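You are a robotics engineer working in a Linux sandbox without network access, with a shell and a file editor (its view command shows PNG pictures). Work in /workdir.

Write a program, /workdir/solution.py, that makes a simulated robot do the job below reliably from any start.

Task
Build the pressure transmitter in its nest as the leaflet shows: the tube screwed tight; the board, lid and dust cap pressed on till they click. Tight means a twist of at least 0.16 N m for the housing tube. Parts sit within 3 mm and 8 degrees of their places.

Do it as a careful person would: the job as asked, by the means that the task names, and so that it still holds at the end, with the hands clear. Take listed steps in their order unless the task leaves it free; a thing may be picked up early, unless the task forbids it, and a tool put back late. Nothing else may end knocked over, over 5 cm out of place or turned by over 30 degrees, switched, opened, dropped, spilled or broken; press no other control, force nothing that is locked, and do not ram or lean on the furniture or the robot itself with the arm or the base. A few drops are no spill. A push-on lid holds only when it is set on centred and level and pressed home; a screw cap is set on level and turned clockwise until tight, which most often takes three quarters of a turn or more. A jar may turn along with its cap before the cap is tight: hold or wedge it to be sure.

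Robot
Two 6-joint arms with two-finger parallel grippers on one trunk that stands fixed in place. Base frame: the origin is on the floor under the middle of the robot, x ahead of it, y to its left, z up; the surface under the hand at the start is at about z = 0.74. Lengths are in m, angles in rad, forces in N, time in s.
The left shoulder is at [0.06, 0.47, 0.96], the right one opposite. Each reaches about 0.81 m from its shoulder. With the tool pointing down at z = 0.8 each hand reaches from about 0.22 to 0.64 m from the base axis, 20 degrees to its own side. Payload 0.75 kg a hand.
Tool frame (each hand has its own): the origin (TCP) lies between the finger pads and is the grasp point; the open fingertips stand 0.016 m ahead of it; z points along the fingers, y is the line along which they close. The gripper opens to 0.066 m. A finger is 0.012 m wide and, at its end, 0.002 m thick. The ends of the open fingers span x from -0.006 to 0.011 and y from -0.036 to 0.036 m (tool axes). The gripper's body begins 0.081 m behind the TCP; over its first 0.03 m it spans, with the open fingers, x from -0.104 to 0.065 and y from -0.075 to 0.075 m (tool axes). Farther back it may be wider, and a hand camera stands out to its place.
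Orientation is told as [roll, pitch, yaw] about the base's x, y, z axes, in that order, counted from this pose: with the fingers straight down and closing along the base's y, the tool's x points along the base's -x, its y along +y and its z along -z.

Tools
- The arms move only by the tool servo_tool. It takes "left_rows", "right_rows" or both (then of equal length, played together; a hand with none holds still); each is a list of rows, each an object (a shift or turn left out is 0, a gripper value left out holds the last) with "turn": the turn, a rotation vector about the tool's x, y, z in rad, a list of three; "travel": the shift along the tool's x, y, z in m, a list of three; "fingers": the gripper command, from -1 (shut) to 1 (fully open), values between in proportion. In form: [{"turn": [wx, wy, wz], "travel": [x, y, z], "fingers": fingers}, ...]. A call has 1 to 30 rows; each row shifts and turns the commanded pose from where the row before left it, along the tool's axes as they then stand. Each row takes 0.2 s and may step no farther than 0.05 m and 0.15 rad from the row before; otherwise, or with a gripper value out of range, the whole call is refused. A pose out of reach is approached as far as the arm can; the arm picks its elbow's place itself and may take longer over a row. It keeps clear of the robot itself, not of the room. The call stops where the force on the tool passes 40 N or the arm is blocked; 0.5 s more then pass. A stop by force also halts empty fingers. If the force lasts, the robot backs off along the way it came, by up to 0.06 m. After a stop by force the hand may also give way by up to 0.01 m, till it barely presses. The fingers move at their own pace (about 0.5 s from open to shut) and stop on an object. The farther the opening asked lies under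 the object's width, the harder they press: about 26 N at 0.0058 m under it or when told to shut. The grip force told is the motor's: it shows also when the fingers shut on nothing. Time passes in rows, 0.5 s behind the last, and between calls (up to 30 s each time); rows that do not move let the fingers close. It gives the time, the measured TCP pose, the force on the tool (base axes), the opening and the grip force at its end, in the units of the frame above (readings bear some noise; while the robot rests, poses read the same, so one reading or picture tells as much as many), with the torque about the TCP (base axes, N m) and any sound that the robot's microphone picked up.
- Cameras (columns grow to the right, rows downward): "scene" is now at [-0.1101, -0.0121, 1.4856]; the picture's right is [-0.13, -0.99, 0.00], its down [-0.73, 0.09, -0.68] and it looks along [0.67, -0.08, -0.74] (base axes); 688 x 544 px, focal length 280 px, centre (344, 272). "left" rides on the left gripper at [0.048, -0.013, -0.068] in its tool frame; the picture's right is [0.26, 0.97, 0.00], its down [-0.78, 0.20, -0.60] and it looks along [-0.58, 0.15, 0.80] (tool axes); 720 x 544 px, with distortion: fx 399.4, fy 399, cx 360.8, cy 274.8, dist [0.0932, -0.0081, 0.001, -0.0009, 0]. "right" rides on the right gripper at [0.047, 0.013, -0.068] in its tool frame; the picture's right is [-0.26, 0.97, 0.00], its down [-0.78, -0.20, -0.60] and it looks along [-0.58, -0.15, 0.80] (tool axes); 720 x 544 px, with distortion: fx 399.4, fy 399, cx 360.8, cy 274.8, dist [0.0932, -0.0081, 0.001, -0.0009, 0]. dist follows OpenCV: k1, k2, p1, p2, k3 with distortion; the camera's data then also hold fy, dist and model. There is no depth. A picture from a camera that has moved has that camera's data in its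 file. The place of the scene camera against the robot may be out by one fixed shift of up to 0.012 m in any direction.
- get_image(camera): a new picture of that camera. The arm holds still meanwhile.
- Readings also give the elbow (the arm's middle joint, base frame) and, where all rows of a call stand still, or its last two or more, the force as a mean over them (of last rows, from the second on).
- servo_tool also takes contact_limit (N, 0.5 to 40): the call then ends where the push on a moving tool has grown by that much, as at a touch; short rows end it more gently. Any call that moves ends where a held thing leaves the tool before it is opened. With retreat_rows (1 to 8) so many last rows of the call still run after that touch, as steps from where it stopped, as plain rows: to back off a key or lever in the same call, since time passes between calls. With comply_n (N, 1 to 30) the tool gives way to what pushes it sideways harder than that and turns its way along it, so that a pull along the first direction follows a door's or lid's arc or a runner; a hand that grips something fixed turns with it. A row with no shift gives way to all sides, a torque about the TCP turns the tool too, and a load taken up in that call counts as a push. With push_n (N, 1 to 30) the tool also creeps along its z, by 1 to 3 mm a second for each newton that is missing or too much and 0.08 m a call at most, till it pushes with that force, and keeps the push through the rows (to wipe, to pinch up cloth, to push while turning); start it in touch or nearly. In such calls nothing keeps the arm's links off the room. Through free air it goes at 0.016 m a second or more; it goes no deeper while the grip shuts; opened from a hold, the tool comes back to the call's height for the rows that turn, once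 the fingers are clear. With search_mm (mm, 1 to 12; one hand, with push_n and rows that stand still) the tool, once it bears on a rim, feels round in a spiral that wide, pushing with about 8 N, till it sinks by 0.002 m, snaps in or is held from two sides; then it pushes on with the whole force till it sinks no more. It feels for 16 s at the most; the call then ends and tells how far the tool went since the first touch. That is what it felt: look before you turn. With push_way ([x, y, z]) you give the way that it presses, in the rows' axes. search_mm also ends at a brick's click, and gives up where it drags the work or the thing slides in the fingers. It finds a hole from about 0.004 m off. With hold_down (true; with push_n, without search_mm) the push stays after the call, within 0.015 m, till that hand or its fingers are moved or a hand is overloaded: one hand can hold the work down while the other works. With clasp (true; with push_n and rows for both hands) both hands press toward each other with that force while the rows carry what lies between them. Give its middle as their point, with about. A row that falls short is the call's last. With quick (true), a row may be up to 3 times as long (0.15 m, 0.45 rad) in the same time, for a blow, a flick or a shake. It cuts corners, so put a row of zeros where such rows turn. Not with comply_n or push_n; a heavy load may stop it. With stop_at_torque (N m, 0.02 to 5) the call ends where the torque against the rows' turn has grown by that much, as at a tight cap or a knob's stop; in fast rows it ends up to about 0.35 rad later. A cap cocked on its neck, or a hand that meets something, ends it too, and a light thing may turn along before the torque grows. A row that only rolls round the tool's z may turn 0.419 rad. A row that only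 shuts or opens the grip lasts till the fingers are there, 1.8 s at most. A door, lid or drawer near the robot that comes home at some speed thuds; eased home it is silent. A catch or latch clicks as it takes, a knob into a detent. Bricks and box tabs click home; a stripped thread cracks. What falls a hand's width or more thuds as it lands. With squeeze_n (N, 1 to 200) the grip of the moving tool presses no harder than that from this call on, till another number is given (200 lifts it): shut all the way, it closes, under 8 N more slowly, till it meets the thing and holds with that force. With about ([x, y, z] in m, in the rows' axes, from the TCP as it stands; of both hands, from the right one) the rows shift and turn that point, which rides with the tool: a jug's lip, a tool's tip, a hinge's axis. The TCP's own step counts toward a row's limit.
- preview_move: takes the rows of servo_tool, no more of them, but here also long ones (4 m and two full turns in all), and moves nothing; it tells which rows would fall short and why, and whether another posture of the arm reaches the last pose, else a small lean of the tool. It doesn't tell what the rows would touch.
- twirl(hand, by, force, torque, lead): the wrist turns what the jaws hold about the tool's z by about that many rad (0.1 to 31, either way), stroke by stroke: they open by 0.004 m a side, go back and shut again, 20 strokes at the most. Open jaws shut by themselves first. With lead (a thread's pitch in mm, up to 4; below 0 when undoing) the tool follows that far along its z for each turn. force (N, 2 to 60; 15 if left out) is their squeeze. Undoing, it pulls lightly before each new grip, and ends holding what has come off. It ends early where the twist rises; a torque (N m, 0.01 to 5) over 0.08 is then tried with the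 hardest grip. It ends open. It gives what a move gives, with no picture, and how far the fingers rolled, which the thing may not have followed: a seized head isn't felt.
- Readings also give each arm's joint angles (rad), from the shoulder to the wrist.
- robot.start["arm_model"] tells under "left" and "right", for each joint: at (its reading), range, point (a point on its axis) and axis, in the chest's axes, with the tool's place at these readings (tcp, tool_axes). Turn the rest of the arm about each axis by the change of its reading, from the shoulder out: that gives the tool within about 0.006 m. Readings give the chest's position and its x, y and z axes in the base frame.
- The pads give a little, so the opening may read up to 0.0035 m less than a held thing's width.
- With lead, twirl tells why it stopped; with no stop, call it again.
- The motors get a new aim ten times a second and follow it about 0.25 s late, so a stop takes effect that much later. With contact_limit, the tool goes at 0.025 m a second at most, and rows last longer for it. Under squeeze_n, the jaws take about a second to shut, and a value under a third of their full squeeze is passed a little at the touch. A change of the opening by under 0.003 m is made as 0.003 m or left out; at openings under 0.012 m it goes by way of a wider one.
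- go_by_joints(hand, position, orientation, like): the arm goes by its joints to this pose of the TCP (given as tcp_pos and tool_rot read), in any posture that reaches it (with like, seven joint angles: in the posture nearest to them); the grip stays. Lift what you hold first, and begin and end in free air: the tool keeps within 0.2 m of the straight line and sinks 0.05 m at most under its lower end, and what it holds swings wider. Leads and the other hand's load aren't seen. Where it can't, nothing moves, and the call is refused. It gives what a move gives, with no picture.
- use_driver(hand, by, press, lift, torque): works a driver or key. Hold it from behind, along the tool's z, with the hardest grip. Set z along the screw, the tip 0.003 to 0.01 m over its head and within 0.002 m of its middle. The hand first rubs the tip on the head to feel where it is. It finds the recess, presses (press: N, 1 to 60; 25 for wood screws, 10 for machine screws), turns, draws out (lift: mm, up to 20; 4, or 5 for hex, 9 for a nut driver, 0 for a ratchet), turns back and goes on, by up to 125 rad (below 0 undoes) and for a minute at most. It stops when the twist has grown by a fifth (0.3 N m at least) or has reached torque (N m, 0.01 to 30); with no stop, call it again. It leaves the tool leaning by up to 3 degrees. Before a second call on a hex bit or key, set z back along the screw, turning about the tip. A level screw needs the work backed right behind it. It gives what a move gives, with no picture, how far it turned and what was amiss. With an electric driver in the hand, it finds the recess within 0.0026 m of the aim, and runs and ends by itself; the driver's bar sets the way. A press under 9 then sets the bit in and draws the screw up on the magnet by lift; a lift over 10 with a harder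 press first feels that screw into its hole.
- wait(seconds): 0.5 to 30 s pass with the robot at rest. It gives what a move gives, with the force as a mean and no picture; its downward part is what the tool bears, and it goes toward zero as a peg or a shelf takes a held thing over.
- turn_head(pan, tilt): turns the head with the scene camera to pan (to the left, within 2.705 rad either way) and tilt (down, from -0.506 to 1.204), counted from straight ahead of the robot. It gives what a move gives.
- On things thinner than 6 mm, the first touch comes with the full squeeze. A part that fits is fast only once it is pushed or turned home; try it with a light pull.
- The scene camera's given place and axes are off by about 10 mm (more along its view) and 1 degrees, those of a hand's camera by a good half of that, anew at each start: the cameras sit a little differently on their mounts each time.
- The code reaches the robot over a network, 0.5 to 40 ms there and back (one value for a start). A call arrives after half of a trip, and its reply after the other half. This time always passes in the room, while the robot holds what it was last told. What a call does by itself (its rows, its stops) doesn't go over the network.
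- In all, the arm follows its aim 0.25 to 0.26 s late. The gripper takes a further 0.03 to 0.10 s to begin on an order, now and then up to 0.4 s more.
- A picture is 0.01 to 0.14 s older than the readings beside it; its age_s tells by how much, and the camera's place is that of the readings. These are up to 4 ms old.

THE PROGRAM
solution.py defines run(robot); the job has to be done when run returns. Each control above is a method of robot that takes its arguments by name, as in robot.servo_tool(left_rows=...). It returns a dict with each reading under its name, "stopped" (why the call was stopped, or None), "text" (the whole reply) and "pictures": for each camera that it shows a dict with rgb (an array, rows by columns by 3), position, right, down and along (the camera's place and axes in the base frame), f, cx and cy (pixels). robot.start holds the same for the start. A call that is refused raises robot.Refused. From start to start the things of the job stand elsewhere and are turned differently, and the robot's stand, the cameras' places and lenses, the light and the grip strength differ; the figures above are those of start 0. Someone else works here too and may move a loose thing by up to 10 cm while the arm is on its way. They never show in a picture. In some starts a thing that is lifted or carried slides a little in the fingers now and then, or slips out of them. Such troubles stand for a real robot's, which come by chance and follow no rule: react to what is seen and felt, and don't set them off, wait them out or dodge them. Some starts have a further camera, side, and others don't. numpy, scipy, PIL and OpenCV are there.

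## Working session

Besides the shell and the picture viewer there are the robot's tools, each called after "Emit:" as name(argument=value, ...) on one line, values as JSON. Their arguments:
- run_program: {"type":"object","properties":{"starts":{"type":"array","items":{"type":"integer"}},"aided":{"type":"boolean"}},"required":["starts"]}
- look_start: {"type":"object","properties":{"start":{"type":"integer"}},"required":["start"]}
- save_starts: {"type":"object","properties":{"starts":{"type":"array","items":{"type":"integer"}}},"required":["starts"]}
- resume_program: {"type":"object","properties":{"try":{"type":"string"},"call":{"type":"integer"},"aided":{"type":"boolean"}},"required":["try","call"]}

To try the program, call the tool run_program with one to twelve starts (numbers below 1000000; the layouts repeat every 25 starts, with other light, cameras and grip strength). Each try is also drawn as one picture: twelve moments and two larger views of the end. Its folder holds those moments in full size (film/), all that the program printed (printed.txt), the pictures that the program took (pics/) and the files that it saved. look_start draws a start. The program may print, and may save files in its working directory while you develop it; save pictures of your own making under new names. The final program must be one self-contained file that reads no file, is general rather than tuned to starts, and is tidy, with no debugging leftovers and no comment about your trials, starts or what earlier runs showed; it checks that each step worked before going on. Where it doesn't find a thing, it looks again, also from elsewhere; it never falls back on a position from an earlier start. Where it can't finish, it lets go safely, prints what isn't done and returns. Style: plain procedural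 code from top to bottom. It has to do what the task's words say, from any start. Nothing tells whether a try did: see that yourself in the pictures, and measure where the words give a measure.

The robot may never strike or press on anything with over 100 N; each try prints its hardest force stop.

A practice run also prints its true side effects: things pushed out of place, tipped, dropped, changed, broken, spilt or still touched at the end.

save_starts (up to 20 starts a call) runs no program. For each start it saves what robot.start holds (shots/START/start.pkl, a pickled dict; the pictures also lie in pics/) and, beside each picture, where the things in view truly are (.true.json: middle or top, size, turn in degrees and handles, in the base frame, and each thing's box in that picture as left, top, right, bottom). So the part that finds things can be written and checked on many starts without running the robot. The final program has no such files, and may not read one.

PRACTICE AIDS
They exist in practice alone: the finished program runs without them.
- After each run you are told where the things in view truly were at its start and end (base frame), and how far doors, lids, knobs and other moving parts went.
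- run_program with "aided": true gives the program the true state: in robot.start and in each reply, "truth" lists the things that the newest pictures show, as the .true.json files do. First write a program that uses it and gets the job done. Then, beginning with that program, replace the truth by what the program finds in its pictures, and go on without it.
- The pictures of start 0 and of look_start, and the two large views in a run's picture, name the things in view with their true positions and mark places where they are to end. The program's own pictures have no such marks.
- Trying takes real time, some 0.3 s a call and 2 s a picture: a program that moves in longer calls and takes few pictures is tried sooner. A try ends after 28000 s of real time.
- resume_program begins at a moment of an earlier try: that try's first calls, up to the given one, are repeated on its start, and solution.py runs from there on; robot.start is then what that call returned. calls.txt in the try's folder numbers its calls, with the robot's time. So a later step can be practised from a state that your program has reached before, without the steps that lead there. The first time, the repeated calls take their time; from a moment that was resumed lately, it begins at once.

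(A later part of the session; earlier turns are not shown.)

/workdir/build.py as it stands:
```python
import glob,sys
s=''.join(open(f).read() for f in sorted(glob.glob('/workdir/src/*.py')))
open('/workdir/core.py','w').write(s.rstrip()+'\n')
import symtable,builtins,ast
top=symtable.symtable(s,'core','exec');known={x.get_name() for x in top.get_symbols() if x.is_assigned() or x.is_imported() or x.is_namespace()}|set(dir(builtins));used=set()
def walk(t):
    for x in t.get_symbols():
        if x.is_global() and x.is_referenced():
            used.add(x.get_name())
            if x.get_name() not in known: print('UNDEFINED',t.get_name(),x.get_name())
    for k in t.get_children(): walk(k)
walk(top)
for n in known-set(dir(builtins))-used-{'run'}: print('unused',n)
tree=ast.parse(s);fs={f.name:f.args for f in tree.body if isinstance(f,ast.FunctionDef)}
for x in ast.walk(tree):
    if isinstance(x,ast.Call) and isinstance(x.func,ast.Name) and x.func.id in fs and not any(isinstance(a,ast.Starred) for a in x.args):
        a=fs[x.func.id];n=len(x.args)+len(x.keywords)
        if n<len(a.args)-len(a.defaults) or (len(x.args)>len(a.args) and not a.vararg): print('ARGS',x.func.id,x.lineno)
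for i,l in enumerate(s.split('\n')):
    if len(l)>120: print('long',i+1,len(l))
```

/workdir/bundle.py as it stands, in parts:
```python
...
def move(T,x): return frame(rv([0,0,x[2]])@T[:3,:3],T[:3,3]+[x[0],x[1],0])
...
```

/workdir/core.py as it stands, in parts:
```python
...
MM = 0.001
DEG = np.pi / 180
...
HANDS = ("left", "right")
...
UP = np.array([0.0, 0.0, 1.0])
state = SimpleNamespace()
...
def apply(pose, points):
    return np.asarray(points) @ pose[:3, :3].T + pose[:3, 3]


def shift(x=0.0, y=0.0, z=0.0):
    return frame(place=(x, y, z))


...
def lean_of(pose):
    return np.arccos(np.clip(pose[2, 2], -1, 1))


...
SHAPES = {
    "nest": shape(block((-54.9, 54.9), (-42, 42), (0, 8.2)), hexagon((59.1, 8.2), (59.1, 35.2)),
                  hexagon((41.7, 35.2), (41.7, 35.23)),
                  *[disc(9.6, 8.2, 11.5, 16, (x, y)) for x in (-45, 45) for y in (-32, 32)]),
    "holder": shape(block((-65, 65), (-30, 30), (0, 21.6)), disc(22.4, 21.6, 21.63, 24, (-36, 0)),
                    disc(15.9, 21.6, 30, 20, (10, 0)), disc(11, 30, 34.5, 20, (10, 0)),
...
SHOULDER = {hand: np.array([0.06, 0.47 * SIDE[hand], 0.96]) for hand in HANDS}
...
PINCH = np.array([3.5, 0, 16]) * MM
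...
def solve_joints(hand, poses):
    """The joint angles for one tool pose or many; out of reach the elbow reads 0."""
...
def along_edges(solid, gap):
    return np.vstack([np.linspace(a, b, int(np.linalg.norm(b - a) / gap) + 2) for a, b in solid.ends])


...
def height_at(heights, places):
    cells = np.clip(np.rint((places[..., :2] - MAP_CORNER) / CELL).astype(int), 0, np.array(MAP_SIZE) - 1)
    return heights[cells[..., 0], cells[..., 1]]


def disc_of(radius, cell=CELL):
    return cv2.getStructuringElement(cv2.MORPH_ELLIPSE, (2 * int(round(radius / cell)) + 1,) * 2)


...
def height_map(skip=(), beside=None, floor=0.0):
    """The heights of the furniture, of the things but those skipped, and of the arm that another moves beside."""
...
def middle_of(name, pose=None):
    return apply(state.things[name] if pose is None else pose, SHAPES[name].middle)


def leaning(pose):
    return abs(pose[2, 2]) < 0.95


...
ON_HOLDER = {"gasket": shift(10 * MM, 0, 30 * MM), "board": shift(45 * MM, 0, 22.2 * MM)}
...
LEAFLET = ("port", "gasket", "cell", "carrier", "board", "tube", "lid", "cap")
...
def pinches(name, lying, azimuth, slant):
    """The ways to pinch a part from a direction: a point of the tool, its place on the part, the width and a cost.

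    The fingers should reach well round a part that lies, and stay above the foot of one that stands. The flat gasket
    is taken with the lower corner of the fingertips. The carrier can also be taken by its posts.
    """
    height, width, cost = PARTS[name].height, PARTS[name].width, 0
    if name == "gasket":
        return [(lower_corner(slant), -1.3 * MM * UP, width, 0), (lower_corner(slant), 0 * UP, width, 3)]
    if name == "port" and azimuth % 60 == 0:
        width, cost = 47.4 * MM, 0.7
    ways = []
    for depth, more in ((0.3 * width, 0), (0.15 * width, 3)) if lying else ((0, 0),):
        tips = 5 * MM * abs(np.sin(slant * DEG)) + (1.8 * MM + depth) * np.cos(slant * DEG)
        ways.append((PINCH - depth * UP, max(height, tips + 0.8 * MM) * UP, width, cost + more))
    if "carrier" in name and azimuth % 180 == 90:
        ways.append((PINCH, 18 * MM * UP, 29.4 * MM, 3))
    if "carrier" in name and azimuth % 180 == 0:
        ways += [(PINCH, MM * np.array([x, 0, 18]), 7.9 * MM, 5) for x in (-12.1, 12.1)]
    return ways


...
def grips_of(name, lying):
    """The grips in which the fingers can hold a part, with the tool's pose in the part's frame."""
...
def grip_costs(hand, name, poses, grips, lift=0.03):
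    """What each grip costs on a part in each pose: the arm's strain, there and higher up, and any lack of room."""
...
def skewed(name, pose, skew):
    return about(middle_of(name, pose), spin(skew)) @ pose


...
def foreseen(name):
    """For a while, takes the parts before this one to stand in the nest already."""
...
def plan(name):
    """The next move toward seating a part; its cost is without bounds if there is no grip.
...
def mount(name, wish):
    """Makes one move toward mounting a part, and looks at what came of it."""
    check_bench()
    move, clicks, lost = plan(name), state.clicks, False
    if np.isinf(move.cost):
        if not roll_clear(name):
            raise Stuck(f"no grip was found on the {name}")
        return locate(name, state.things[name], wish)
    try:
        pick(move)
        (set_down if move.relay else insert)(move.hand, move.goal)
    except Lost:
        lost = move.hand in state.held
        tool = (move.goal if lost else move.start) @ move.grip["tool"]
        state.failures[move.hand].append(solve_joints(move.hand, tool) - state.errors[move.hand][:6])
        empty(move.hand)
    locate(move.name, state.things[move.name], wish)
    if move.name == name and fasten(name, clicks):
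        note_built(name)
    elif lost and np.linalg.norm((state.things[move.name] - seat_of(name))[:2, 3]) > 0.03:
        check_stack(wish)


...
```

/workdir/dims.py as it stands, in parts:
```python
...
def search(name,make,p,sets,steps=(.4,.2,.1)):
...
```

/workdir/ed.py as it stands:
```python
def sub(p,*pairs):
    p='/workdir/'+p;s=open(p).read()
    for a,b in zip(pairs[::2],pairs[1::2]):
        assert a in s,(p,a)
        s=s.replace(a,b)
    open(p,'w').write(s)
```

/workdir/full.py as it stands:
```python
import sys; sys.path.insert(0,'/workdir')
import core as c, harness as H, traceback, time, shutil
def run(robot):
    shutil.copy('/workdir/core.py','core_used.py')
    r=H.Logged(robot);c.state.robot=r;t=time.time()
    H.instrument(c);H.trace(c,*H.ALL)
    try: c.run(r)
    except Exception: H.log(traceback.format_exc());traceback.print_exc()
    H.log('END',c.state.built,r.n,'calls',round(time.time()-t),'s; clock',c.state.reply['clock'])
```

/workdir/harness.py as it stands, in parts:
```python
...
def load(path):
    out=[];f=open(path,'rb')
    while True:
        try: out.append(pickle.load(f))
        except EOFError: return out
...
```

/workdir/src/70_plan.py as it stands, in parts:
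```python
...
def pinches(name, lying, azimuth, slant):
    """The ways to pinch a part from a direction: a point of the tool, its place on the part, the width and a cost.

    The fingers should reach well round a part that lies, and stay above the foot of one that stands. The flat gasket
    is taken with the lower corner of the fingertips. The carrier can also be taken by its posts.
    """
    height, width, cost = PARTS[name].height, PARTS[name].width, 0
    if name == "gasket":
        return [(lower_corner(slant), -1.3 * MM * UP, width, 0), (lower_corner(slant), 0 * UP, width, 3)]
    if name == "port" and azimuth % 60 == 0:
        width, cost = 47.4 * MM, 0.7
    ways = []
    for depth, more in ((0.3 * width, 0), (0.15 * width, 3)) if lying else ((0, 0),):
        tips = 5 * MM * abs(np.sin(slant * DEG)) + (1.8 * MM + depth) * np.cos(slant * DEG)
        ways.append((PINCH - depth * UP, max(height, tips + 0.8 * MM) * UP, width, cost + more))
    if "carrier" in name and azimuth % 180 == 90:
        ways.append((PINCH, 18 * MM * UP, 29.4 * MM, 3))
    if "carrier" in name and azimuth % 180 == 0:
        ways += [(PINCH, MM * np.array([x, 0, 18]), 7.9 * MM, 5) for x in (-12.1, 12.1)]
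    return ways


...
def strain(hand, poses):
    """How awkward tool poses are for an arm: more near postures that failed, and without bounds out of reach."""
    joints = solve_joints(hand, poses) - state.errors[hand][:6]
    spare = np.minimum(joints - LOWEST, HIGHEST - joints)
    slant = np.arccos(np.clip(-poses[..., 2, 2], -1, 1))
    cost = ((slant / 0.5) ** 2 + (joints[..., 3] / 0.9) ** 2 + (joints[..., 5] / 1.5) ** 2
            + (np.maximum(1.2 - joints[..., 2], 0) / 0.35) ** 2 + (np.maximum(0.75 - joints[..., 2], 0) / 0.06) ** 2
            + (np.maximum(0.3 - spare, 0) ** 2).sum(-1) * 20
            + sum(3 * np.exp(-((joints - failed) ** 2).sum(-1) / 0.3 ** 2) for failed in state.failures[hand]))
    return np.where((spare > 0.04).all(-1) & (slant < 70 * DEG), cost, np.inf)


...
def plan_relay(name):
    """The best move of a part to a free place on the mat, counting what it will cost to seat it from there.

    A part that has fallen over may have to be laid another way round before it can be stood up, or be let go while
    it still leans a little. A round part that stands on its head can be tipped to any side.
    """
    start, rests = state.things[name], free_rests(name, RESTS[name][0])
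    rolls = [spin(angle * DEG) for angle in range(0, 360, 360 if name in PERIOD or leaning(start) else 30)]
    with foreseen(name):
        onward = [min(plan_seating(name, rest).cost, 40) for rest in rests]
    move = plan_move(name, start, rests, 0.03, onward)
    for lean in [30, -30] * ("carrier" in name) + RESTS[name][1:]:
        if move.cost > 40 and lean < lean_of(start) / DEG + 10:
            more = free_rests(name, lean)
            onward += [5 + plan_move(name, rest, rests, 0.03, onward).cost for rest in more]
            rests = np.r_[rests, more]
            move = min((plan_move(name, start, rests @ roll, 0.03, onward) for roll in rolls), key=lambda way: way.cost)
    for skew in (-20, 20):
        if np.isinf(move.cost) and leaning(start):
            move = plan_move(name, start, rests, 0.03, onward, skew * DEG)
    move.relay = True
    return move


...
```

```bash
cd /workdir && python3 - <<'E'
import pickle,glob
p=sorted(glob.glob('shots/*/start.pkl'))[0]
s=pickle.load(open(p,'rb'))
m=s['arm_model']['left']
for k,v in m.items():
    if isinstance(v,list) and isinstance(v[0],dict):
        for j in v: print(j)
    else: print(k,v)
E
cat src/45_colour.py | sed -n '/def map_furniture/,/^def [a-z]*[^e](/p' | head -60; grep -n "def map_furniture" -A32 src/*.py | head -60
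```

```text
at [0.68399, 0.03002, 0.0, 1.47184, -0.00035, 1.65632, 0.68085]
range [[-3.05433, 3.05433], [-1.81514, 1.22173], [0.0, 0.0], [0.03491, 3.10669], [-3.05433, 3.05433], [-1.8326, 2.19911], [-3.05433, 3.05433]]
point [[0.06, 0.47, -0.048], [0.06, 0.47, 0.0], [0.06, 0.47, 0.0], [0.1131, 0.4267, 0.2981], [0.2678, 0.3006, 0.3119], [0.3451, 0.2376, 0.3188], [0.3438, 0.2387, 0.214]]
axis [[0.0, 0.0, -1.0], [0.6319, 0.7751, 0.0], [0.0, 0.0, 0.0], [0.6319, 0.7751, 0.0], [-0.7732, 0.6304, -0.069], [0.6318, 0.7751, 0.0003], [0.0126, -0.0107, 0.9999]]
slides [False, False, False, False, False, False, False]
tcp [0.3426, 0.2397, 0.1191]
tool_axes [[-0.9999, 0.0022, 0.0118], [0.0023, 0.9999, 0.0107], [-0.0118, 0.0107, -0.9999]]
def map_furniture(view):
    """All that hides the far part of the mat counts as standing there; from its foot it rises like the leaflet."""
    free = from_above(view, [view.bench], MAP_CORNER, CELL, MAP_SIZE, BENCH)[0] > 0.5
    free[:int(0.55 / CELL)] = True
    depth = cv2.distanceTransform((~free).astype(np.uint8), cv2.DIST_L2, 5) * CELL
    state.furniture = np.where(free, 0, np.minimum(0.08 + 2.7 * depth, 0.28)).astype(np.float32)
    state.furniture[:int(PLATE_FRONT / CELL)] = PLATE_HEIGHT


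def spot_in_scene(view, name, leans):
    """Spots a thing anywhere on the mat. The mat's side edges are easily mistaken for one, and come last."""
    found = spot(view, name, np.array([0.47, 0, 0]), np.array([0.29, 0.63]), 3 * MM, leans, 3)
    return sorted(found, key=lambda pair: max(abs(pair[1][1, 3]) - 0.45, 0) - pair[0])


def aimed(hand, point, distance, slant, swivel, roll):
src/45_colour.py:126:def map_furniture(view):
src/45_colour.py-127-    """All that hides the far part of the mat counts as standing there; from its foot it rises like the leaflet."""
src/45_colour.py-128-    free = from_above(view, [view.bench], MAP_CORNER, CELL, MAP_SIZE, BENCH)[0] > 0.5
src/45_colour.py-129-    free[:int(0.55 / CELL)] = True
src/45_colour.py-130-    depth = cv2.distanceTransform((~free).astype(np.uint8), cv2.DIST_L2, 5) * CELL
src/45_colour.py-131-    state.furniture = np.where(free, 0, np.minimum(0.08 + 2.7 * depth, 0.28)).astype(np.float32)
src/45_colour.py-132-    state.furniture[:int(PLATE_FRONT / CELL)] = PLATE_HEIGHT
src/45_colour.py-133-
src/45_colour.py-134-
src/45_colour.py-135-def spot_in_scene(view, name, leans):
src/45_colour.py-136-    """Spots a thing anywhere on the mat. The mat's side edges are easily mistaken for one, and come last."""
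src/45_colour.py-137-    found = spot(view, name, np.array([0.47, 0, 0]), np.array([0.29, 0.63]), 3 * MM, leans, 3)
src/45_colour.py-138-    return sorted(found, key=lambda pair: max(abs(pair[1][1, 3]) - 0.45, 0) - pair[0])
src/45_colour.py-139-
src/45_colour.py-140-
src/45_colour.py-141-def aimed(hand, point, distance, slant, swivel, roll):
src/45_colour.py-142-    """The tool pose from which a hand's camera has a point in its middle, this far beyond the fingers."""
src/45_colour.py-143-    tool = slanted(bearing(hand, point) + swivel * DEG, slant * DEG) @ spin(roll * DEG)
src/45_colour.py-144-    tool[:3, 3] = point - tool[:3, :3] @ apply(state.mount[hand], [0, 0, 0.084 + distance])
src/45_colour.py-145-    return tool
src/45_colour.py-146-
src/45_colour.py-147-
src/45_colour.py-148-def go_to_see(hand, point, distance, slant, swivel=0, roll=0, floor=0.0, sees=None):
src/45_colour.py-149-    """Goes to the safe viewpoint that is nearest to the wished one (and that passes a test, if one is given)."""
src/45_colour.py-150-    changes = sorted(itertools.product((0, 0.025, 0.05, 0.09, 0.14, 0.2), (0, -10, 10, -20, 20, 30),
src/45_colour.py-151-                                       (0, -15, 15, -30, 30, -50, 50)),
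src/45_colour.py-152-                     key=lambda c: c[0] / 0.025 + abs(c[1]) / 9 + abs(c[2]) / 16)
src/45_colour.py-153-    poses = np.array([aimed(hand, point, distance + d, slant + s, swivel + w, roll) for d, s, w in changes])
src/45_colour.py-154-    heights = height_map(beside=OTHER[hand], floor=floor)
src/45_colour.py-155-    if opening(hand) < OPEN - 3 * MM:
src/45_colour.py-156-        set_fingers(hand, OPEN)
src/45_colour.py-157-    safe = reachable(hand, poses) & (headroom(heights, poses, moving_points(hand), 15 * MM) > 12 * MM)
src/45_colour.py-158-    for pose in itertools.islice(filter(sees or (lambda _: True), poses[safe]), 3):
```

View /workdir/v/a.png

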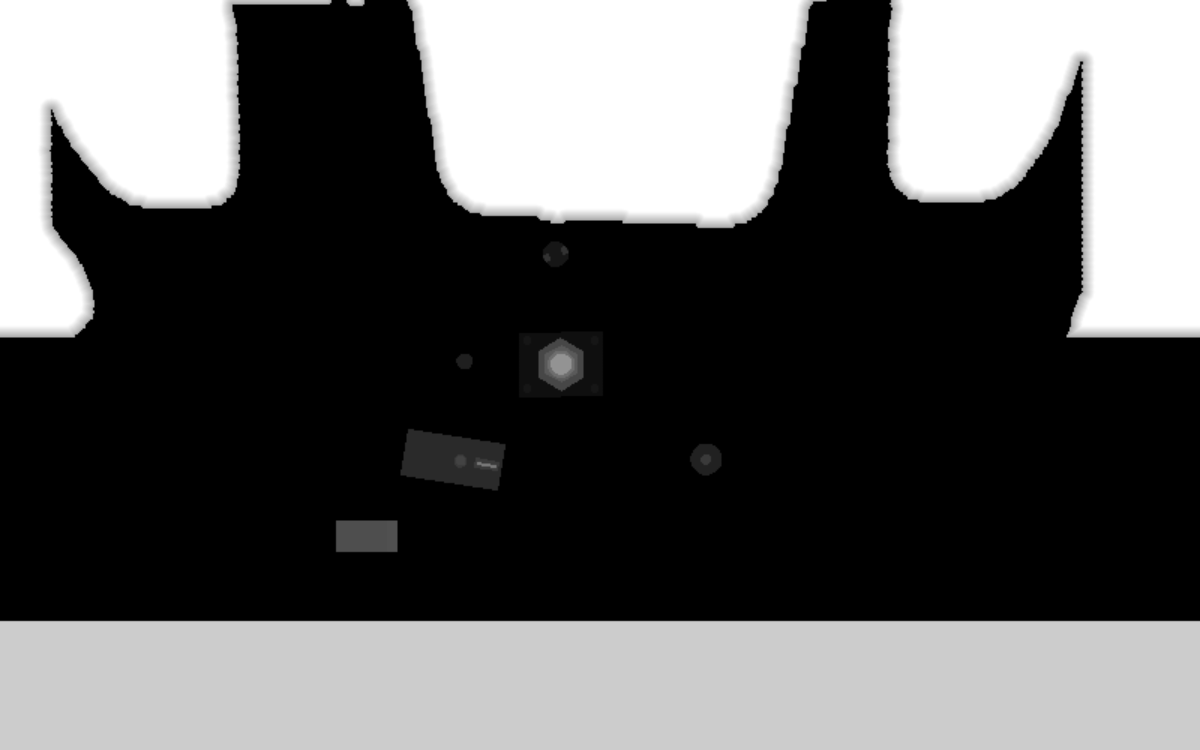

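```bash
cd /workdir && nproc && cat > t62.py <<'E'
import os;os.environ['OMP_NUM_THREADS']=os.environ['OPENBLAS_NUM_THREADS']='1'
import pickle,glob,sys,re,core as c,harness as H,numpy as np,cv2,multiprocessing as mp
from core import *
cv2.setNumThreads(1)
cks={}
for f in sorted(glob.glob('runs/0[5-8]*/ck_stock.pkl')):
    cks[int(re.search(r'start(\d+)',f)[1])%25]=f
def one(L):
    n,d=pickle.load(open(cks[L],'rb'));state.steps=list(LEAFLET);state.relays=[];state.failures={h:[] for h in HANDS};vars(state).update(d)
    out=[]
    for name in LEAFLET:
        mover='holder' if name in ON_HOLDER else name
        with foreseen(name):
            base=dict(state.things)
            for r,a in itertools.product((0.07,0.098),range(0,360,30)):
                dv=shift(r*np.cos(a*DEG),r*np.sin(a*DEG));state.things=dict(base)
                skip=(mover,*ON_HOLDER) if mover=='holder' else (mover,)
                pts=apply(dv@base[mover],along_edges(SHAPES[mover],5*MM))
                if height_at(cv2.dilate(height_map(skip),disc_of(0.012)),pts).max()>0: continue
                for m in skip:
                    if m not in state.built: state.things[m]=dv@base[m]
                p=state.things[name];ok=None
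                for skew in (0,-20,20):
                    q=skewed(name,p,skew*DEG);g=grips_of(name,leaning(q))
                    if any(np.isfinite(grip_costs(h,name,q[None],g)).any() for h in HANDS): ok=skew;break
                out.append((L,name,r,a,ok,leaning(p),middle_of(name)[:2].round(3),min(np.linalg.norm((middle_of(name)-SHOULDER[h])[:2]) for h in HANDS),np.linalg.norm((middle_of(name)-middle_of('nest'))[:2])))
    return out
if __name__=='__main__':
    print(len(cks))
    with mp.Pool(os.cpu_count()) as P: res=sum(P.map(one,sorted(cks)),[])
    pickle.dump((cks,res),open('t62.pkl','wb'))
    for name in LEAFLET:
        r=[x for x in res if x[1]==name];print(name,len(r),'none',sum(x[4] is None for x in r),'skew',sum(bool(x[4]) for x in r))
    for x in res:
        if x[4]!=0: print(*x[:7],round(x[7],3),round(x[8],3))
E
time timeout 570 python3 t62.py | head -150
```

```text
2
25
port 363 none 1 skew 2
gasket 375 none 0 skew 0
cell 377 none 8 skew 1
carrier 384 none 5 skew 5
board 456 none 0 skew 7
tube 333 none 12 skew 7
lid 466 none 0 skew 0
cap 509 none 4 skew 1
1 cap 0.098 60 20 False [ 0.57 -0.03] 0.673 0.118
2 cell 0.098 270 None False [0.62 0.09] 0.677 0.107
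2 cell 0.098 300 None False [0.67 0.1 ] 0.711 0.155
2 carrier 0.07 330 -20 False [0.63 0.04] 0.711 0.131
2 carrier 0.098 330 None False [0.65 0.03] 0.738 0.159
2 tube 0.07 0 None True [ 0.65 -0.  ] 0.752 0.172
2 tube 0.07 30 None True [0.64 0.03] 0.725 0.145
2 tube 0.07 60 None True [0.61 0.06] 0.689 0.111
2 tube 0.07 300 20 True [ 0.61 -0.06] 0.687 0.193
2 tube 0.07 330 None True [ 0.64 -0.04] 0.723 0.188
2 tube 0.098 60 None True [0.63 0.08] 0.687 0.117
2 tube 0.098 300 20 True [ 0.63 -0.09] 0.684 0.221
3 carrier 0.07 300 -20 False [ 0.61 -0.  ] 0.723 0.185
3 board 0.098 180 -20 False [0.22 0.03] 0.464 0.267
4 cell 0.07 300 None False [0.69 0.18] 0.699 0.187
4 board 0.098 0 20 False [0.67 0.22] 0.655 0.206
4 board 0.098 330 20 False [0.65 0.17] 0.663 0.158
7 port 0.07 240 None True [0.6  0.15] 0.625 0.181
7 port 0.098 240 20 True [0.58 0.13] 0.626 0.153
7 tube 0.07 90 None True [0.61 0.04] 0.698 0.109
7 tube 0.098 90 None True [0.61 0.07] 0.681 0.122
8 port 0.07 120 -20 True [0.22 0.26] 0.26 0.357
9 tube 0.098 330 20 True [0.58 0.05] 0.671 0.169
10 carrier 0.07 300 None False [0.62 0.02] 0.722 0.151
10 carrier 0.098 300 -20 False [ 0.64 -0.01] 0.738 0.177
12 tube 0.07 0 None True [ 0.73 -0.28] 0.7 0.365
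12 tube 0.07 300 -20 True [ 0.7  -0.34] 0.652 0.382
12 tube 0.07 330 None True [ 0.72 -0.32] 0.682 0.381
12 tube 0.098 0 None True [ 0.76 -0.28] 0.727 0.387
12 tube 0.098 300 20 True [ 0.71 -0.37] 0.661 0.409
12 tube 0.098 330 None True [ 0.75 -0.33] 0.703 0.408
13 board 0.098 0 -20 False [0.61 0.19] 0.615 0.248
13 board 0.098 300 20 False [0.56 0.11] 0.617 0.151
13 board 0.098 330 20 False [0.59 0.14] 0.627 0.202
13 cap 0.07 60 None False [0.64 0.03] 0.724 0.18
14 carrier 0.07 120 20 False [0.59 0.04] 0.686 0.078
14 tube 0.07 270 None True [0.64 0.  ] 0.742 0.132
16 tube 0.098 30 20 True [ 0.74 -0.29] 0.707 0.349
19 cell 0.07 0 -20 False [0.68 0.11] 0.717 0.352
19 cell 0.07 330 None False [0.67 0.07] 0.727 0.317
19 cell 0.098 0 None False [0.71 0.11] 0.741 0.367
19 cell 0.098 300 None False [0.66 0.02] 0.747 0.269
19 cell 0.098 330 None False [0.69 0.06] 0.755 0.319
19 carrier 0.07 0 20 False [0.64 0.02] 0.734 0.255
19 carrier 0.07 330 None False [ 0.63 -0.02] 0.726 0.22
19 carrier 0.098 0 None False [0.67 0.02] 0.756 0.271
19 carrier 0.098 330 None False [ 0.65 -0.03] 0.737 0.224
19 board 0.098 330 -20 False [ 0.56 -0.09] 0.631 0.126
20 cell 0.098 60 None False [ 0.61 -0.01] 0.719 0.103
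22 cap 0.07 270 None False [ 0.59 -0.01] 0.707 0.089
22 cap 0.07 300 None False [0.63 0.  ] 0.737 0.124
22 cap 0.098 300 None False [ 0.64 -0.02] 0.735 0.14
24 tube 0.098 330 -20 True [ 0.68 -0.28] 0.65 0.444
real	1m14.738s
user	2m20.311s
sys	0m1.775s
```

```bash
cd /workdir && python3 - <<'E'
import glob,re,numpy as np,collections
cnt=collections.Counter();n=0
for f in sorted(glob.glob('runs/0[4-8]*/log.txt')):
    L=open(f).read().split('\n')
    if not any('checkpoint stock' in l for l in L): continue
    n+=1;pos={};touched=set();cur=None
    for l in L:
        m=re.match(r'\d+ (resight|examine|find)\s+(?:\w+\s+)?(\w+) True \[([^\]]*)\]',l)
        p=re.match(r'\d+ plan\s+(\w+) cost',l)
        if p: cur=p[1]
        if re.match(r'\d+ set_fingers',l) and cur: touched.add(cur)
        if m:
            nm=m[2];x=np.array(m[3].split(),float)[:2]
            if nm in pos and nm not in touched and np.linalg.norm(x-pos[nm])>25:
                print(f.split('/')[1],nm,pos[nm].round(),x.round(),round(np.linalg.norm(x-pos[nm])));cnt[nm]+=1
            pos[nm]=x
print(n,cnt)
E
```

```text
043_start71 carrier [513.  86.] [576. 150.] 90
046_start75 cap [ 557. -159.] [579. -64.] 98
049_start44 carrier [569.  17.] [577. -54.] 71
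049_start47 lid [ 458. -218.] [ 447. -313.] 96
049_start92 cap [530. -32.] [546.  22.] 56
051_start50 cap [ 558. -159.] [ 549. -210.] 53
051_start54 lid [ 381. -191.] [ 325. -140.] 76
051_start58 lid [534.   1.] [584.  44.] 66
052_start61 carrier [540. 106.] [550.  48.] 59
053_start21 carrier [513.  86.] [560.  43.] 63
053_start65 lid [497. 185.] [551. 232.] 72
053_start81 cell [590. 251.] [615. 322.] 76
057_start94 cell [609. 105.] [632.  47.] 63
057_start98 lid [382.  14.] [336.  58.] 63
064_start106 cell [589. 249.] [564. 192.] 62
064_start108 cap [ 493. -207.] [ 548. -217.] 56
064_start110 carrier [587.  76.] [563.   5.] 75
065_start125 lid [ 482. -173.] [ 516. -215.] 54
066_start128 cell [483.  -7.] [559. -11.] 76
066_start132 carrier [525. 342.] [585. 374.] 67
070_start137 lid [ 576. -292.] [ 607. -212.] 85
070_start143 carrier [489. 166.] [420. 134.] 75
070_start144 cap [ 453. -514.] [ 438. -449.] 66
079_start161 lid [400. -33.] [315. -85.] 100
079_start165 cell [520. 111.] [558. 148.] 53
079_start169 lid [ 365. -142.] [ 266. -132.] 100
142 Counter({'lid': 9, 'carrier': 7, 'cap': 5, 'cell': 5})
```

```bash
cd /workdir && cat src/82_insert.py src/85_screw.py; cat summ.py
```

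```text
# ---------------------------------------------------------------- building the stack

def watch(worker, point):
    """Brings the other hand's camera to where it sees a point past the working hand."""
    hand, tool = OTHER[worker], tool_pose(worker)
    fingers = finger_poses(tool, opening(worker))
    points = point + block((-1, 1), (-1, 1), (-1, 0.3)) * 8 * MM
    across = np.arctan2(tool[1, 0], tool[0, 0]) - bearing(hand, point)

    def sees(pose):
        eye = (pose @ state.mount[hand])[:3, 3]
        screens = [("finger", finger) for finger in fingers] + things_but("nest", *state.built)
        return np.any([hidden(name, place, eye, points) for name, place in screens], 0).mean() < 0.2

    swivel = np.clip(wrap(across, np.pi) / DEG, -15, 15)
    return (go_to_see(hand, point, 0.08, 32, swivel, floor=0.03, sees=sees)
            or go_to_see(hand, point, 0.08, 32, swivel, floor=0.03))


def fit_stack(views, body):
    """Fits a part together with the nest and the parts in it, which tie the cameras to each other.

    Returns the fitted part, and whether the upper parts of the stack are still seen in their places.
    """
    shown = [name for name in state.built if name != body.name]
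    stack = [unknown(name, state.things[name], (0.25, 0.25, 0.2, 0.01, 0.01, 1)) for name in shown]
    stack.append(unknown("nest", state.things["nest"], FIXED))
    around = things_but("nest", body.name, *shown)
    cameras = fit(views, stack, (6, 4, 3), around + [(body.name, body.pose)], (0.8, 0.25))
    views = [SimpleNamespace(**{**vars(view), "pose": camera.pose}) for view, camera in zip(views, cameras)]
    body = sought(views, body, things_but(body.name))
    fit(views, [body] + stack, (3, 2, 2), around, (0.4, 0.12))
    for member in stack[:-1]:
        state.things[member.name] = member.pose
    return body, "tube" in shown or all(member.count < 30 or member.support > 0.25 for member in stack[-3:-1])


def upside_down(views, pose):
    foot, top = (sum(round_tube(view, end, COLLAR).line for view in views) for end in (pose, pose @ END_FOR_END))
    return top > 2 * foot + 0.04


def gauge(hand):
    """Measures the held part against the stack with both cameras, and notes how it sits in the fingers."""
    name, in_tool = state.held[hand]
    views = [look(hand), look(OTHER[hand])]
    tool = views[0].tool
    axes = tool @ shift(*apply(in_tool, [0, 0, PARTS[name].height]))
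    for spread in ((1.5, 0.5, 2, 1, 4, 1), (4, 1, 5, 3, 10, 3)):
        body, whole = fit_stack(views, unknown(name, tool @ in_tool, spread, axes))
        if body.support > 0.45:
            if not whole or name == "tube" and upside_down(views, body.pose):
                raise Lost
            state.held[hand] = name, inverse(tool) @ body.pose
            return True
    return False


def aim_of(hand, lift, aside):
    """The pose that the held part is to have this far above and beside its seat."""
    name = state.held[hand][0]
    return nearest_turn(name, seat_of(name) @ shift(*aside, lift), held_pose(hand))


def line_up(hand, aside):
    """Holds the part just clear of the stack and corrects by the cameras. Tells whether it hangs over its seat."""
    name, seen = state.held[hand][0], gauge(hand)
    for _ in range(4):
        in_tool = state.held[hand][1]
        settle(hand, aim_of(hand, PARTS[name].entry + 3 * MM, aside) @ inverse(in_tool), in_tool[:3, 3])
        check_hold(hand)
        seen = gauge(hand) or seen
        miss = change_of(inverse(aim_of(hand, 0, aside)) @ held_pose(hand))
        if np.linalg.norm(miss[:2]) < 0.8 * MM and np.linalg.norm(miss[3:]) < 1.5 * DEG:
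            break
    return seen and np.linalg.norm(miss[:2]) < 3 * MM and np.linalg.norm(miss[3:]) < 6 * DEG


def press(hand, strongest):
    """Pushes down harder and harder till something clicks or the fingers slide. Bare fingertips steer against drift.

    Each push is taken back within its call, so that the soft arm does not plunge after fingers that slip.
    """
    clicks, start, joints = state.clicks, tool_pose(hand), read_joints(hand)
    rates = jacobian(hand, joints, apply(start, PINCH))
    aim = aim_for(hand, joints, np.array([0, 1, 0, 0, 0, 0]))
    for push in range(4, strongest + 1, 2):
        miss = miss_of(hand, start, PINCH)
        if state.clicks > clicks or miss[2] > 4 * MM or np.linalg.norm(miss[:2]) > 5 * MM:
            break
        if hand not in state.held:
            aim = aim + 0.5 * np.linalg.solve(rates, miss * [1, 1, 0, 1, 1, 1])
        if not play(hand, [aim + give(hand, joints, -push * UP)] * 3 + [aim], 0.045):
            break


def press_with_tips(name):
    """Presses a part home with the lower corner of the shut fingertips, the thin board with their middle."""
    top = apply(state.things[name], [0, 0, SHAPES[name].corners[:, 2].max()])
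    ways = [(hand, slanted(bearing(hand, top), slant * DEG, top) @ shift(*-lower_corner(slant * (name != "board"))))
            for hand in HANDS for slant in range(0, 50, 4)]
    hand, tool = min(ways, key=lambda way: strain(*way))
    park(OTHER[hand])
    set_fingers(hand, 0)
    if travel(hand, shift(z=0.015) @ tool) and settle(hand, shift(z=3 * MM) @ tool):
        for depth in (-1, 1, 3):
            inch(hand, shift(z=-depth * MM) @ tool, PINCH, learn=False)
        press(hand, 26)
        bear(hand, 1)
    glide(hand, raised(hand, tool_pose(hand), 0.03), 0.008)


def insert(hand, goal):
    """Carries the held part over its seat, lines it up, lowers it and presses it if it has to click.

    Where it is held up on the way, it is lifted and tried again a little to one side.
    """
    name, clicks = state.held[hand][0], state.clicks
    wanted = PARTS[name]
    carry(hand, shift(z=wanted.entry + 0.014) @ goal)
    if not watch(hand, goal[:3, 3] + min(0.06, wanted.entry + 5 * MM) * UP):
        raise Lost
    for aside in 1.3 * MM * np.array([(0, 0), (0, 0), (-1, 0), (1, 0), (0, -1), (0, 1), (-1, -1), (1, 1), (0, 0)]):
        if not line_up(hand, aside):
            break
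        left = lower(hand, aim_of(hand, wanted.stop, aside), wanted.near if wanted.clicks else 1.5 * MM)
        if left > wanted.near and gauge(hand):
            left = (held_pose(hand) - aim_of(hand, wanted.stop, aside))[2, 3]
        if left < wanted.near or state.clicks > clicks:
            if wanted.clicks and state.clicks == clicks:
                press(hand, round(0.8 * min(wanted.squeeze, 30)))
            if name != "gasket":
                bear(hand, 1)
            return let_go(hand)
        glide(hand, shift(z=wanted.entry + 6 * MM - left - wanted.stop) @ tool_pose(hand), 0.006)
    raise Lost


def inspect(name, rough):
    """Looks for a part on the stack with both cameras, and notes its pose if it is there."""
    state.things[name] = rough
    point = middle_of(name) - 0.015 * UP
    for hand in sorted(HANDS, key=lambda hand: np.linalg.norm(tool_pose(hand)[:3, 3] - point)):
        go_to_see(hand, point, 0.09, 30, floor=0.03)
    views = [look(hand) for hand in HANDS]
    for spread in ((1, 1, 2, 2, 2, 2), (4, 4, 5, 8, 8, 8)):
        body = fit_stack(views, unknown(name, rough, spread))[0]
        if body.support > 0.45 and body.count > 40:
            state.things[name] = body.pose
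            return True
    return False


def seated(name, lift=0.0):
    """Whether a part is on its seat, or this far above it."""
    pose = state.things[name]
    miss = change_of(inverse(nearest_turn(name, shift(z=lift) @ seat_of(name), pose)) @ pose)
    slack = 1.8 if name == "gasket" else 1
    return (np.linalg.norm(miss[:2]) < 2.3 * MM * slack and abs(miss[2]) < 1.6 * MM * slack
            and np.linalg.norm(miss[3:5]) < 4 * DEG * slack ** 2 and abs(miss[5]) < 4.5 * DEG)


def note_built(name):
    """Counts a part to the stack, upright and at the height of its seat."""
    pose = spin(yaw_of(state.things[name]))
    pose[:3, 3] = *middle_of(name)[:2], seat_of(name)[2, 3]
    state.things[name] = pose
    state.built.append(name)
    state.failures = {hand: [] for hand in HANDS}

# ---------------------------------------------------------------- screwing

TIGHT = 0.3


def plan_strokes():
    """The hand and the tool poses of one clockwise stroke about the tube's axis."""
    top, best = apply(seat_of("tube"), [0, 0, 0.066]), (np.inf, None, None)
    heights = height_map(("tube", *state.built))
    for hand, half, slant in itertools.product(HANDS, (70, 60, 45, 30), range(0, 50, 4)):
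        poses = np.array([slanted(bearing(hand, top) + angle * DEG, slant * DEG, top) @ shift(*-PINCH)
                          for angle in range(half, -half - 1, -5)])
        cost = strain(hand, poses).mean() + 40 / half
        if cost < best[0] and headroom(heights, poses, hand_points(0.052), 10 * MM).min() > 5 * MM:
            best = cost, hand, poses
    if best[1] is None:
        raise Stuck("neither hand can turn the tube")
    return best[1:]


def twist(hand):
    """The clockwise torque with which the wrist turns the fingers."""
    return np.dot(state.reply[hand + "_torque"], -tool_pose(hand)[:3, 2])


def is_tight(hand):
    """Twists harder and harder at a standstill and tells whether the tube bears enough of that."""
    for torque in (0.45, 0.45, 0.55, 0.65, 0.75):
        before = tool_pose(hand)
        bear(hand, 4, torque)
        if twist(hand) > TIGHT and abs(change_of(tool_pose(hand) @ inverse(before))[5]) < 2 * DEG:
            return True
    return False


def screw_tube():
    """Turns the tube stroke by stroke, bearing down on it, till it is tight."""
    hand, poses = plan_strokes()
    goals = [motor_joints(hand, pose) for pose in poses]
    aims = [aim_for(hand, goal, goal - last) + give(hand, goal, -3 * UP) for last, goal in zip(goals, goals[1:])]
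    park(OTHER[hand])
    set_fingers(hand, 0.052)
    if not (travel(hand, raised(hand, poses[0], 0.035)) and glide(hand, poses[0], 0.008)):
        raise Stuck("there is no free way to the tube")
    tight = False
    for _ in range(int(6 * 72 / len(aims))):
        swing(hand, poses[0])
        settle(hand, poses[0], within=1.5 * MM, tries=5)
        set_fingers(hand, 0)
        if abs(opening(hand) - PARTS["tube"].width) > 4 * MM:
            break
        tight = not play(hand, aims + aims[-1:], stop_at_torque=0.25) and is_tight(hand)
        if tight:
            bear(hand, 2)
            break
        set_fingers(hand, 0.052)
        turned = np.abs(np.array(goals) - read_joints(hand)).sum(1).argmin()
        follow(hand, goals[turned::-3] + goals[:1])
    let_go(hand)
    return tight


def fasten_tube():
    """Screws on a tube that stands on its thread. Tells whether it is tight and down on its seat."""
    stop = PARTS["tube"].stop
    for _ in range(2):
        if not any(seated("tube", lift) for lift in (0, stop / 2, stop)):
            return False
        tight = screw_tube()
        if inspect("tube", seat_of("tube")) and tight and seated("tube"):
            return True
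    if not seated("tube", stop):
        raise Stuck("the tube has taken its thread but does not come tight on its seat")
    return False
import sys,glob,re
for d in sorted(sum([glob.glob(f'/workdir/runs/{a}') for a in sys.argv[1:]],[]),key=lambda x:(x.split('_')[0],int(x.split('start')[-1]))):
    try: L=open(d+'/log.txt').read().split('\n')
    except FileNotFoundError: continue
    print('##',d.split('/')[-1]);seen=set()
    for l in L:
        w=l.split()
        if len(w)<2 or w[1]=='inch': continue
        odd=('RAISED' in l and w[1] not in('play','travel','glide','inch','settle','bear','line_up','lower')) or (' False' in l.replace('relay False','') and 'torque grew' not in l) or 'relay True' in l or w[1] in('press_with_tips','find') or w[0]=='END' or 'Error' in l
        if w[1]=='lower' and 'left' in w[3:] and float(w[-1])>2.5: odd=True
        if w[1]=='plan' and w[2]!='RAISED' and (w[4]=='GRIP' or float(w[4])>12): odd=True
        if w[1]=='examine' and 'TRUE' in l and ' True [' in l:
            a=[[float(x) for x in m.split()] for m in re.findall(r'\[([^\]]*)\]',l)]
            if max(abs(x-y) for x,y in zip(*a))>15: odd=True
        m=re.search(r'lean [\d.]+/\S+ dyaw (\S+)',l)
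        if m and abs(float(m[1]))>5: odd=True
        if odd: print('  ',l[:170])
```

```bash
cd /workdir && cp -r src src_091 && cat ed.py && python3 - <<'E'
from ed import sub
sub('src/70_plan.py','''            + (np.maximum(0.3 - spare, 0) ** 2).sum(-1) * 20
''','''            + (np.maximum(0.3 - spare, 0) ** 2).sum(-1) * 20 + (np.maximum(0.05 - spare, 0) ** 2).sum(-1) * 15000
''','(spare > 0.04).all(-1)','(spare > 0.008).all(-1)',
'if np.isinf(move.cost) and leaning(start):','if np.isinf(move.cost):',
'if lying else ((0, 0),):','if lying else ((0, 0),):')
E
python3 build.py && sed -i 's/    for name in LEAFLET:\n        mover/XX/' t62.py && sed -i '0,/for name in LEAFLET:/s//for name in ("cell","carrier","lid","cap"):/' t62.py && time python3 t62.py
```

```text
def sub(p,*pairs):
    p='/workdir/'+p;s=open(p).read()
    for a,b in zip(pairs[::2],pairs[1::2]):
        assert a in s,(p,a)
        s=s.replace(a,b)
    open(p,'w').write(s)
25
port 0 none 0 skew 0
gasket 0 none 0 skew 0
cell 377 none 4 skew 3
carrier 384 none 3 skew 5
board 0 none 0 skew 0
tube 0 none 0 skew 0
lid 466 none 0 skew 0
cap 509 none 3 skew 1
1 cap 0.098 60 20 False [ 0.57 -0.03] 0.673 0.118
2 cell 0.098 270 20 False [0.62 0.09] 0.677 0.107
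2 cell 0.098 300 None False [0.67 0.1 ] 0.711 0.155
2 carrier 0.07 330 -20 False [0.63 0.04] 0.711 0.131
2 carrier 0.098 330 None False [0.65 0.03] 0.738 0.159
3 carrier 0.07 300 -20 False [ 0.61 -0.  ] 0.723 0.185
4 cell 0.07 300 20 False [0.69 0.18] 0.699 0.187
10 carrier 0.098 300 -20 False [ 0.64 -0.01] 0.738 0.177
14 carrier 0.07 120 20 False [0.59 0.04] 0.686 0.078
19 cell 0.098 0 None False [0.71 0.11] 0.741 0.367
19 cell 0.098 300 None False [0.66 0.02] 0.747 0.269
19 cell 0.098 330 None False [0.69 0.06] 0.755 0.319
19 carrier 0.07 0 20 False [0.64 0.02] 0.734 0.255
19 carrier 0.098 0 None False [0.67 0.02] 0.756 0.271
19 carrier 0.098 330 None False [ 0.65 -0.03] 0.737 0.224
20 cell 0.098 60 -20 False [ 0.61 -0.01] 0.719 0.103
22 cap 0.07 270 None False [ 0.59 -0.01] 0.707 0.089
22 cap 0.07 300 None False [0.63 0.  ] 0.737 0.124
22 cap 0.098 300 None False [ 0.64 -0.02] 0.735 0.14
real	0m41.881s
user	1m12.034s
sys	0m7.667s
```

```bash
cd /workdir && cp src/70_plan.py /tmp/70_a.py && python3 - <<'E'
from ed import sub
sub('src/70_plan.py','''    if "carrier" in name and azimuth % 180 == 90:
''','''    if height < 7 * MM and not lying:
        ways.append((PINCH, 10 * MM * UP, width, 8))
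    if "carrier" in name and azimuth % 180 == 90:
''')
E
python3 build.py && time python3 t62.py | tail -18; cat > t63.py <<'E'
import pickle,core as c,harness as H,numpy as np,cv2,time
from core import *
n,d=pickle.load(open('runs/079_start164/ck_cell.pkl','rb'));vars(state).update(d)
name='carrier';p=state.things[name]
for xy in ((0.660,0.058),(0.664,0.056),(0.668,0.056),(0.655,0.06)):
    p=p.copy();p[:2,3]=xy;state.things[name]=p;t=time.time()
    m=plan(name);print(xy,m.cost,time.time()-t)
    if np.isfinite(m.cost): print(m.hand,m.skew,m.grip['width'],apply(m.start@m.grip['tool'],PINCH),solve_joints(m.hand,m.start@m.grip['tool']),m.goal[:3,3],lean_of(m.goal))
E
python3 t63.py; grep -n "" runs/091_start189/calls.txt | sed -n '325,352p' | cut -c1-150
```

```text
carrier 384 none 3 skew 4
board 0 none 0 skew 0
tube 0 none 0 skew 0
lid 466 none 0 skew 0
cap 509 none 1 skew 2
1 cap 0.098 60 -20 False [ 0.57 -0.03] 0.673 0.118
2 carrier 0.07 330 -20 False [0.63 0.04] 0.711 0.131
2 carrier 0.098 330 None False [0.65 0.03] 0.738 0.159
10 carrier 0.098 300 -20 False [ 0.64 -0.01] 0.738 0.177
14 carrier 0.07 120 20 False [0.59 0.04] 0.686 0.078
19 cell 0.098 0 None False [0.71 0.11] 0.741 0.367
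19 cell 0.098 300 None False [0.66 0.02] 0.747 0.269
19 cell 0.098 330 None False [0.69 0.06] 0.755 0.319
19 carrier 0.07 0 20 False [0.64 0.02] 0.734 0.255
19 carrier 0.098 0 None False [0.67 0.02] 0.756 0.271
19 carrier 0.098 330 None False [ 0.65 -0.03] 0.737 0.224
22 cap 0.07 270 -20 False [ 0.59 -0.01] 0.707 0.089
22 cap 0.07 300 None False [0.63 0.  ] 0.737 0.124
(0.66, 0.058) 40.78000319919958 16.91913890838623
left 0.0 0.032 [0.66 0.06 0.75] [-0.51  1.18  0.87 -1.07  0.37  1.28] [0.51 0.05 0.81] 0.0
(0.664, 0.056) 48.947832951515 17.565263032913208
left -0.3490658503988659 0.032 [0.66 0.06 0.75] [-0.56  1.16  0.91 -0.82  0.2   0.91] [0.38 0.   0.74] 0.0
(0.668, 0.056) 49.44620650021794 32.462584018707275
left -0.3490658503988659 0.032 [0.67 0.06 0.75] [-0.55  1.18  0.88 -0.77  0.21  0.86] [0.38 0.   0.74] 0.0
(0.655, 0.06) 30.5334679490946 12.425045728683472
left 0.0 0.032 [0.66 0.06 0.75] [-0.52  1.18  0.81 -0.71  0.45  0.93] [0.51 0.05 0.81] 0.0
real	0m49.007s
user	1m29.418s
sys	0m3.191s
```

```bash
cd /workdir && python3 - <<'E'
from ed import sub
sub('src/70_plan.py','''    is taken with the lower corner of the fingertips. The carrier can also be taken by its posts.
''','''    is taken with the lower corner of the fingertips. Where room or reach is short, a low part can be taken higher up,
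    and the carrier by its posts.
''')
E
python3 build.py && cp full.py solution.py && df -h /workdir | tail -1
```

```text
/dev/vda        252G   23G   60G  28% /
```

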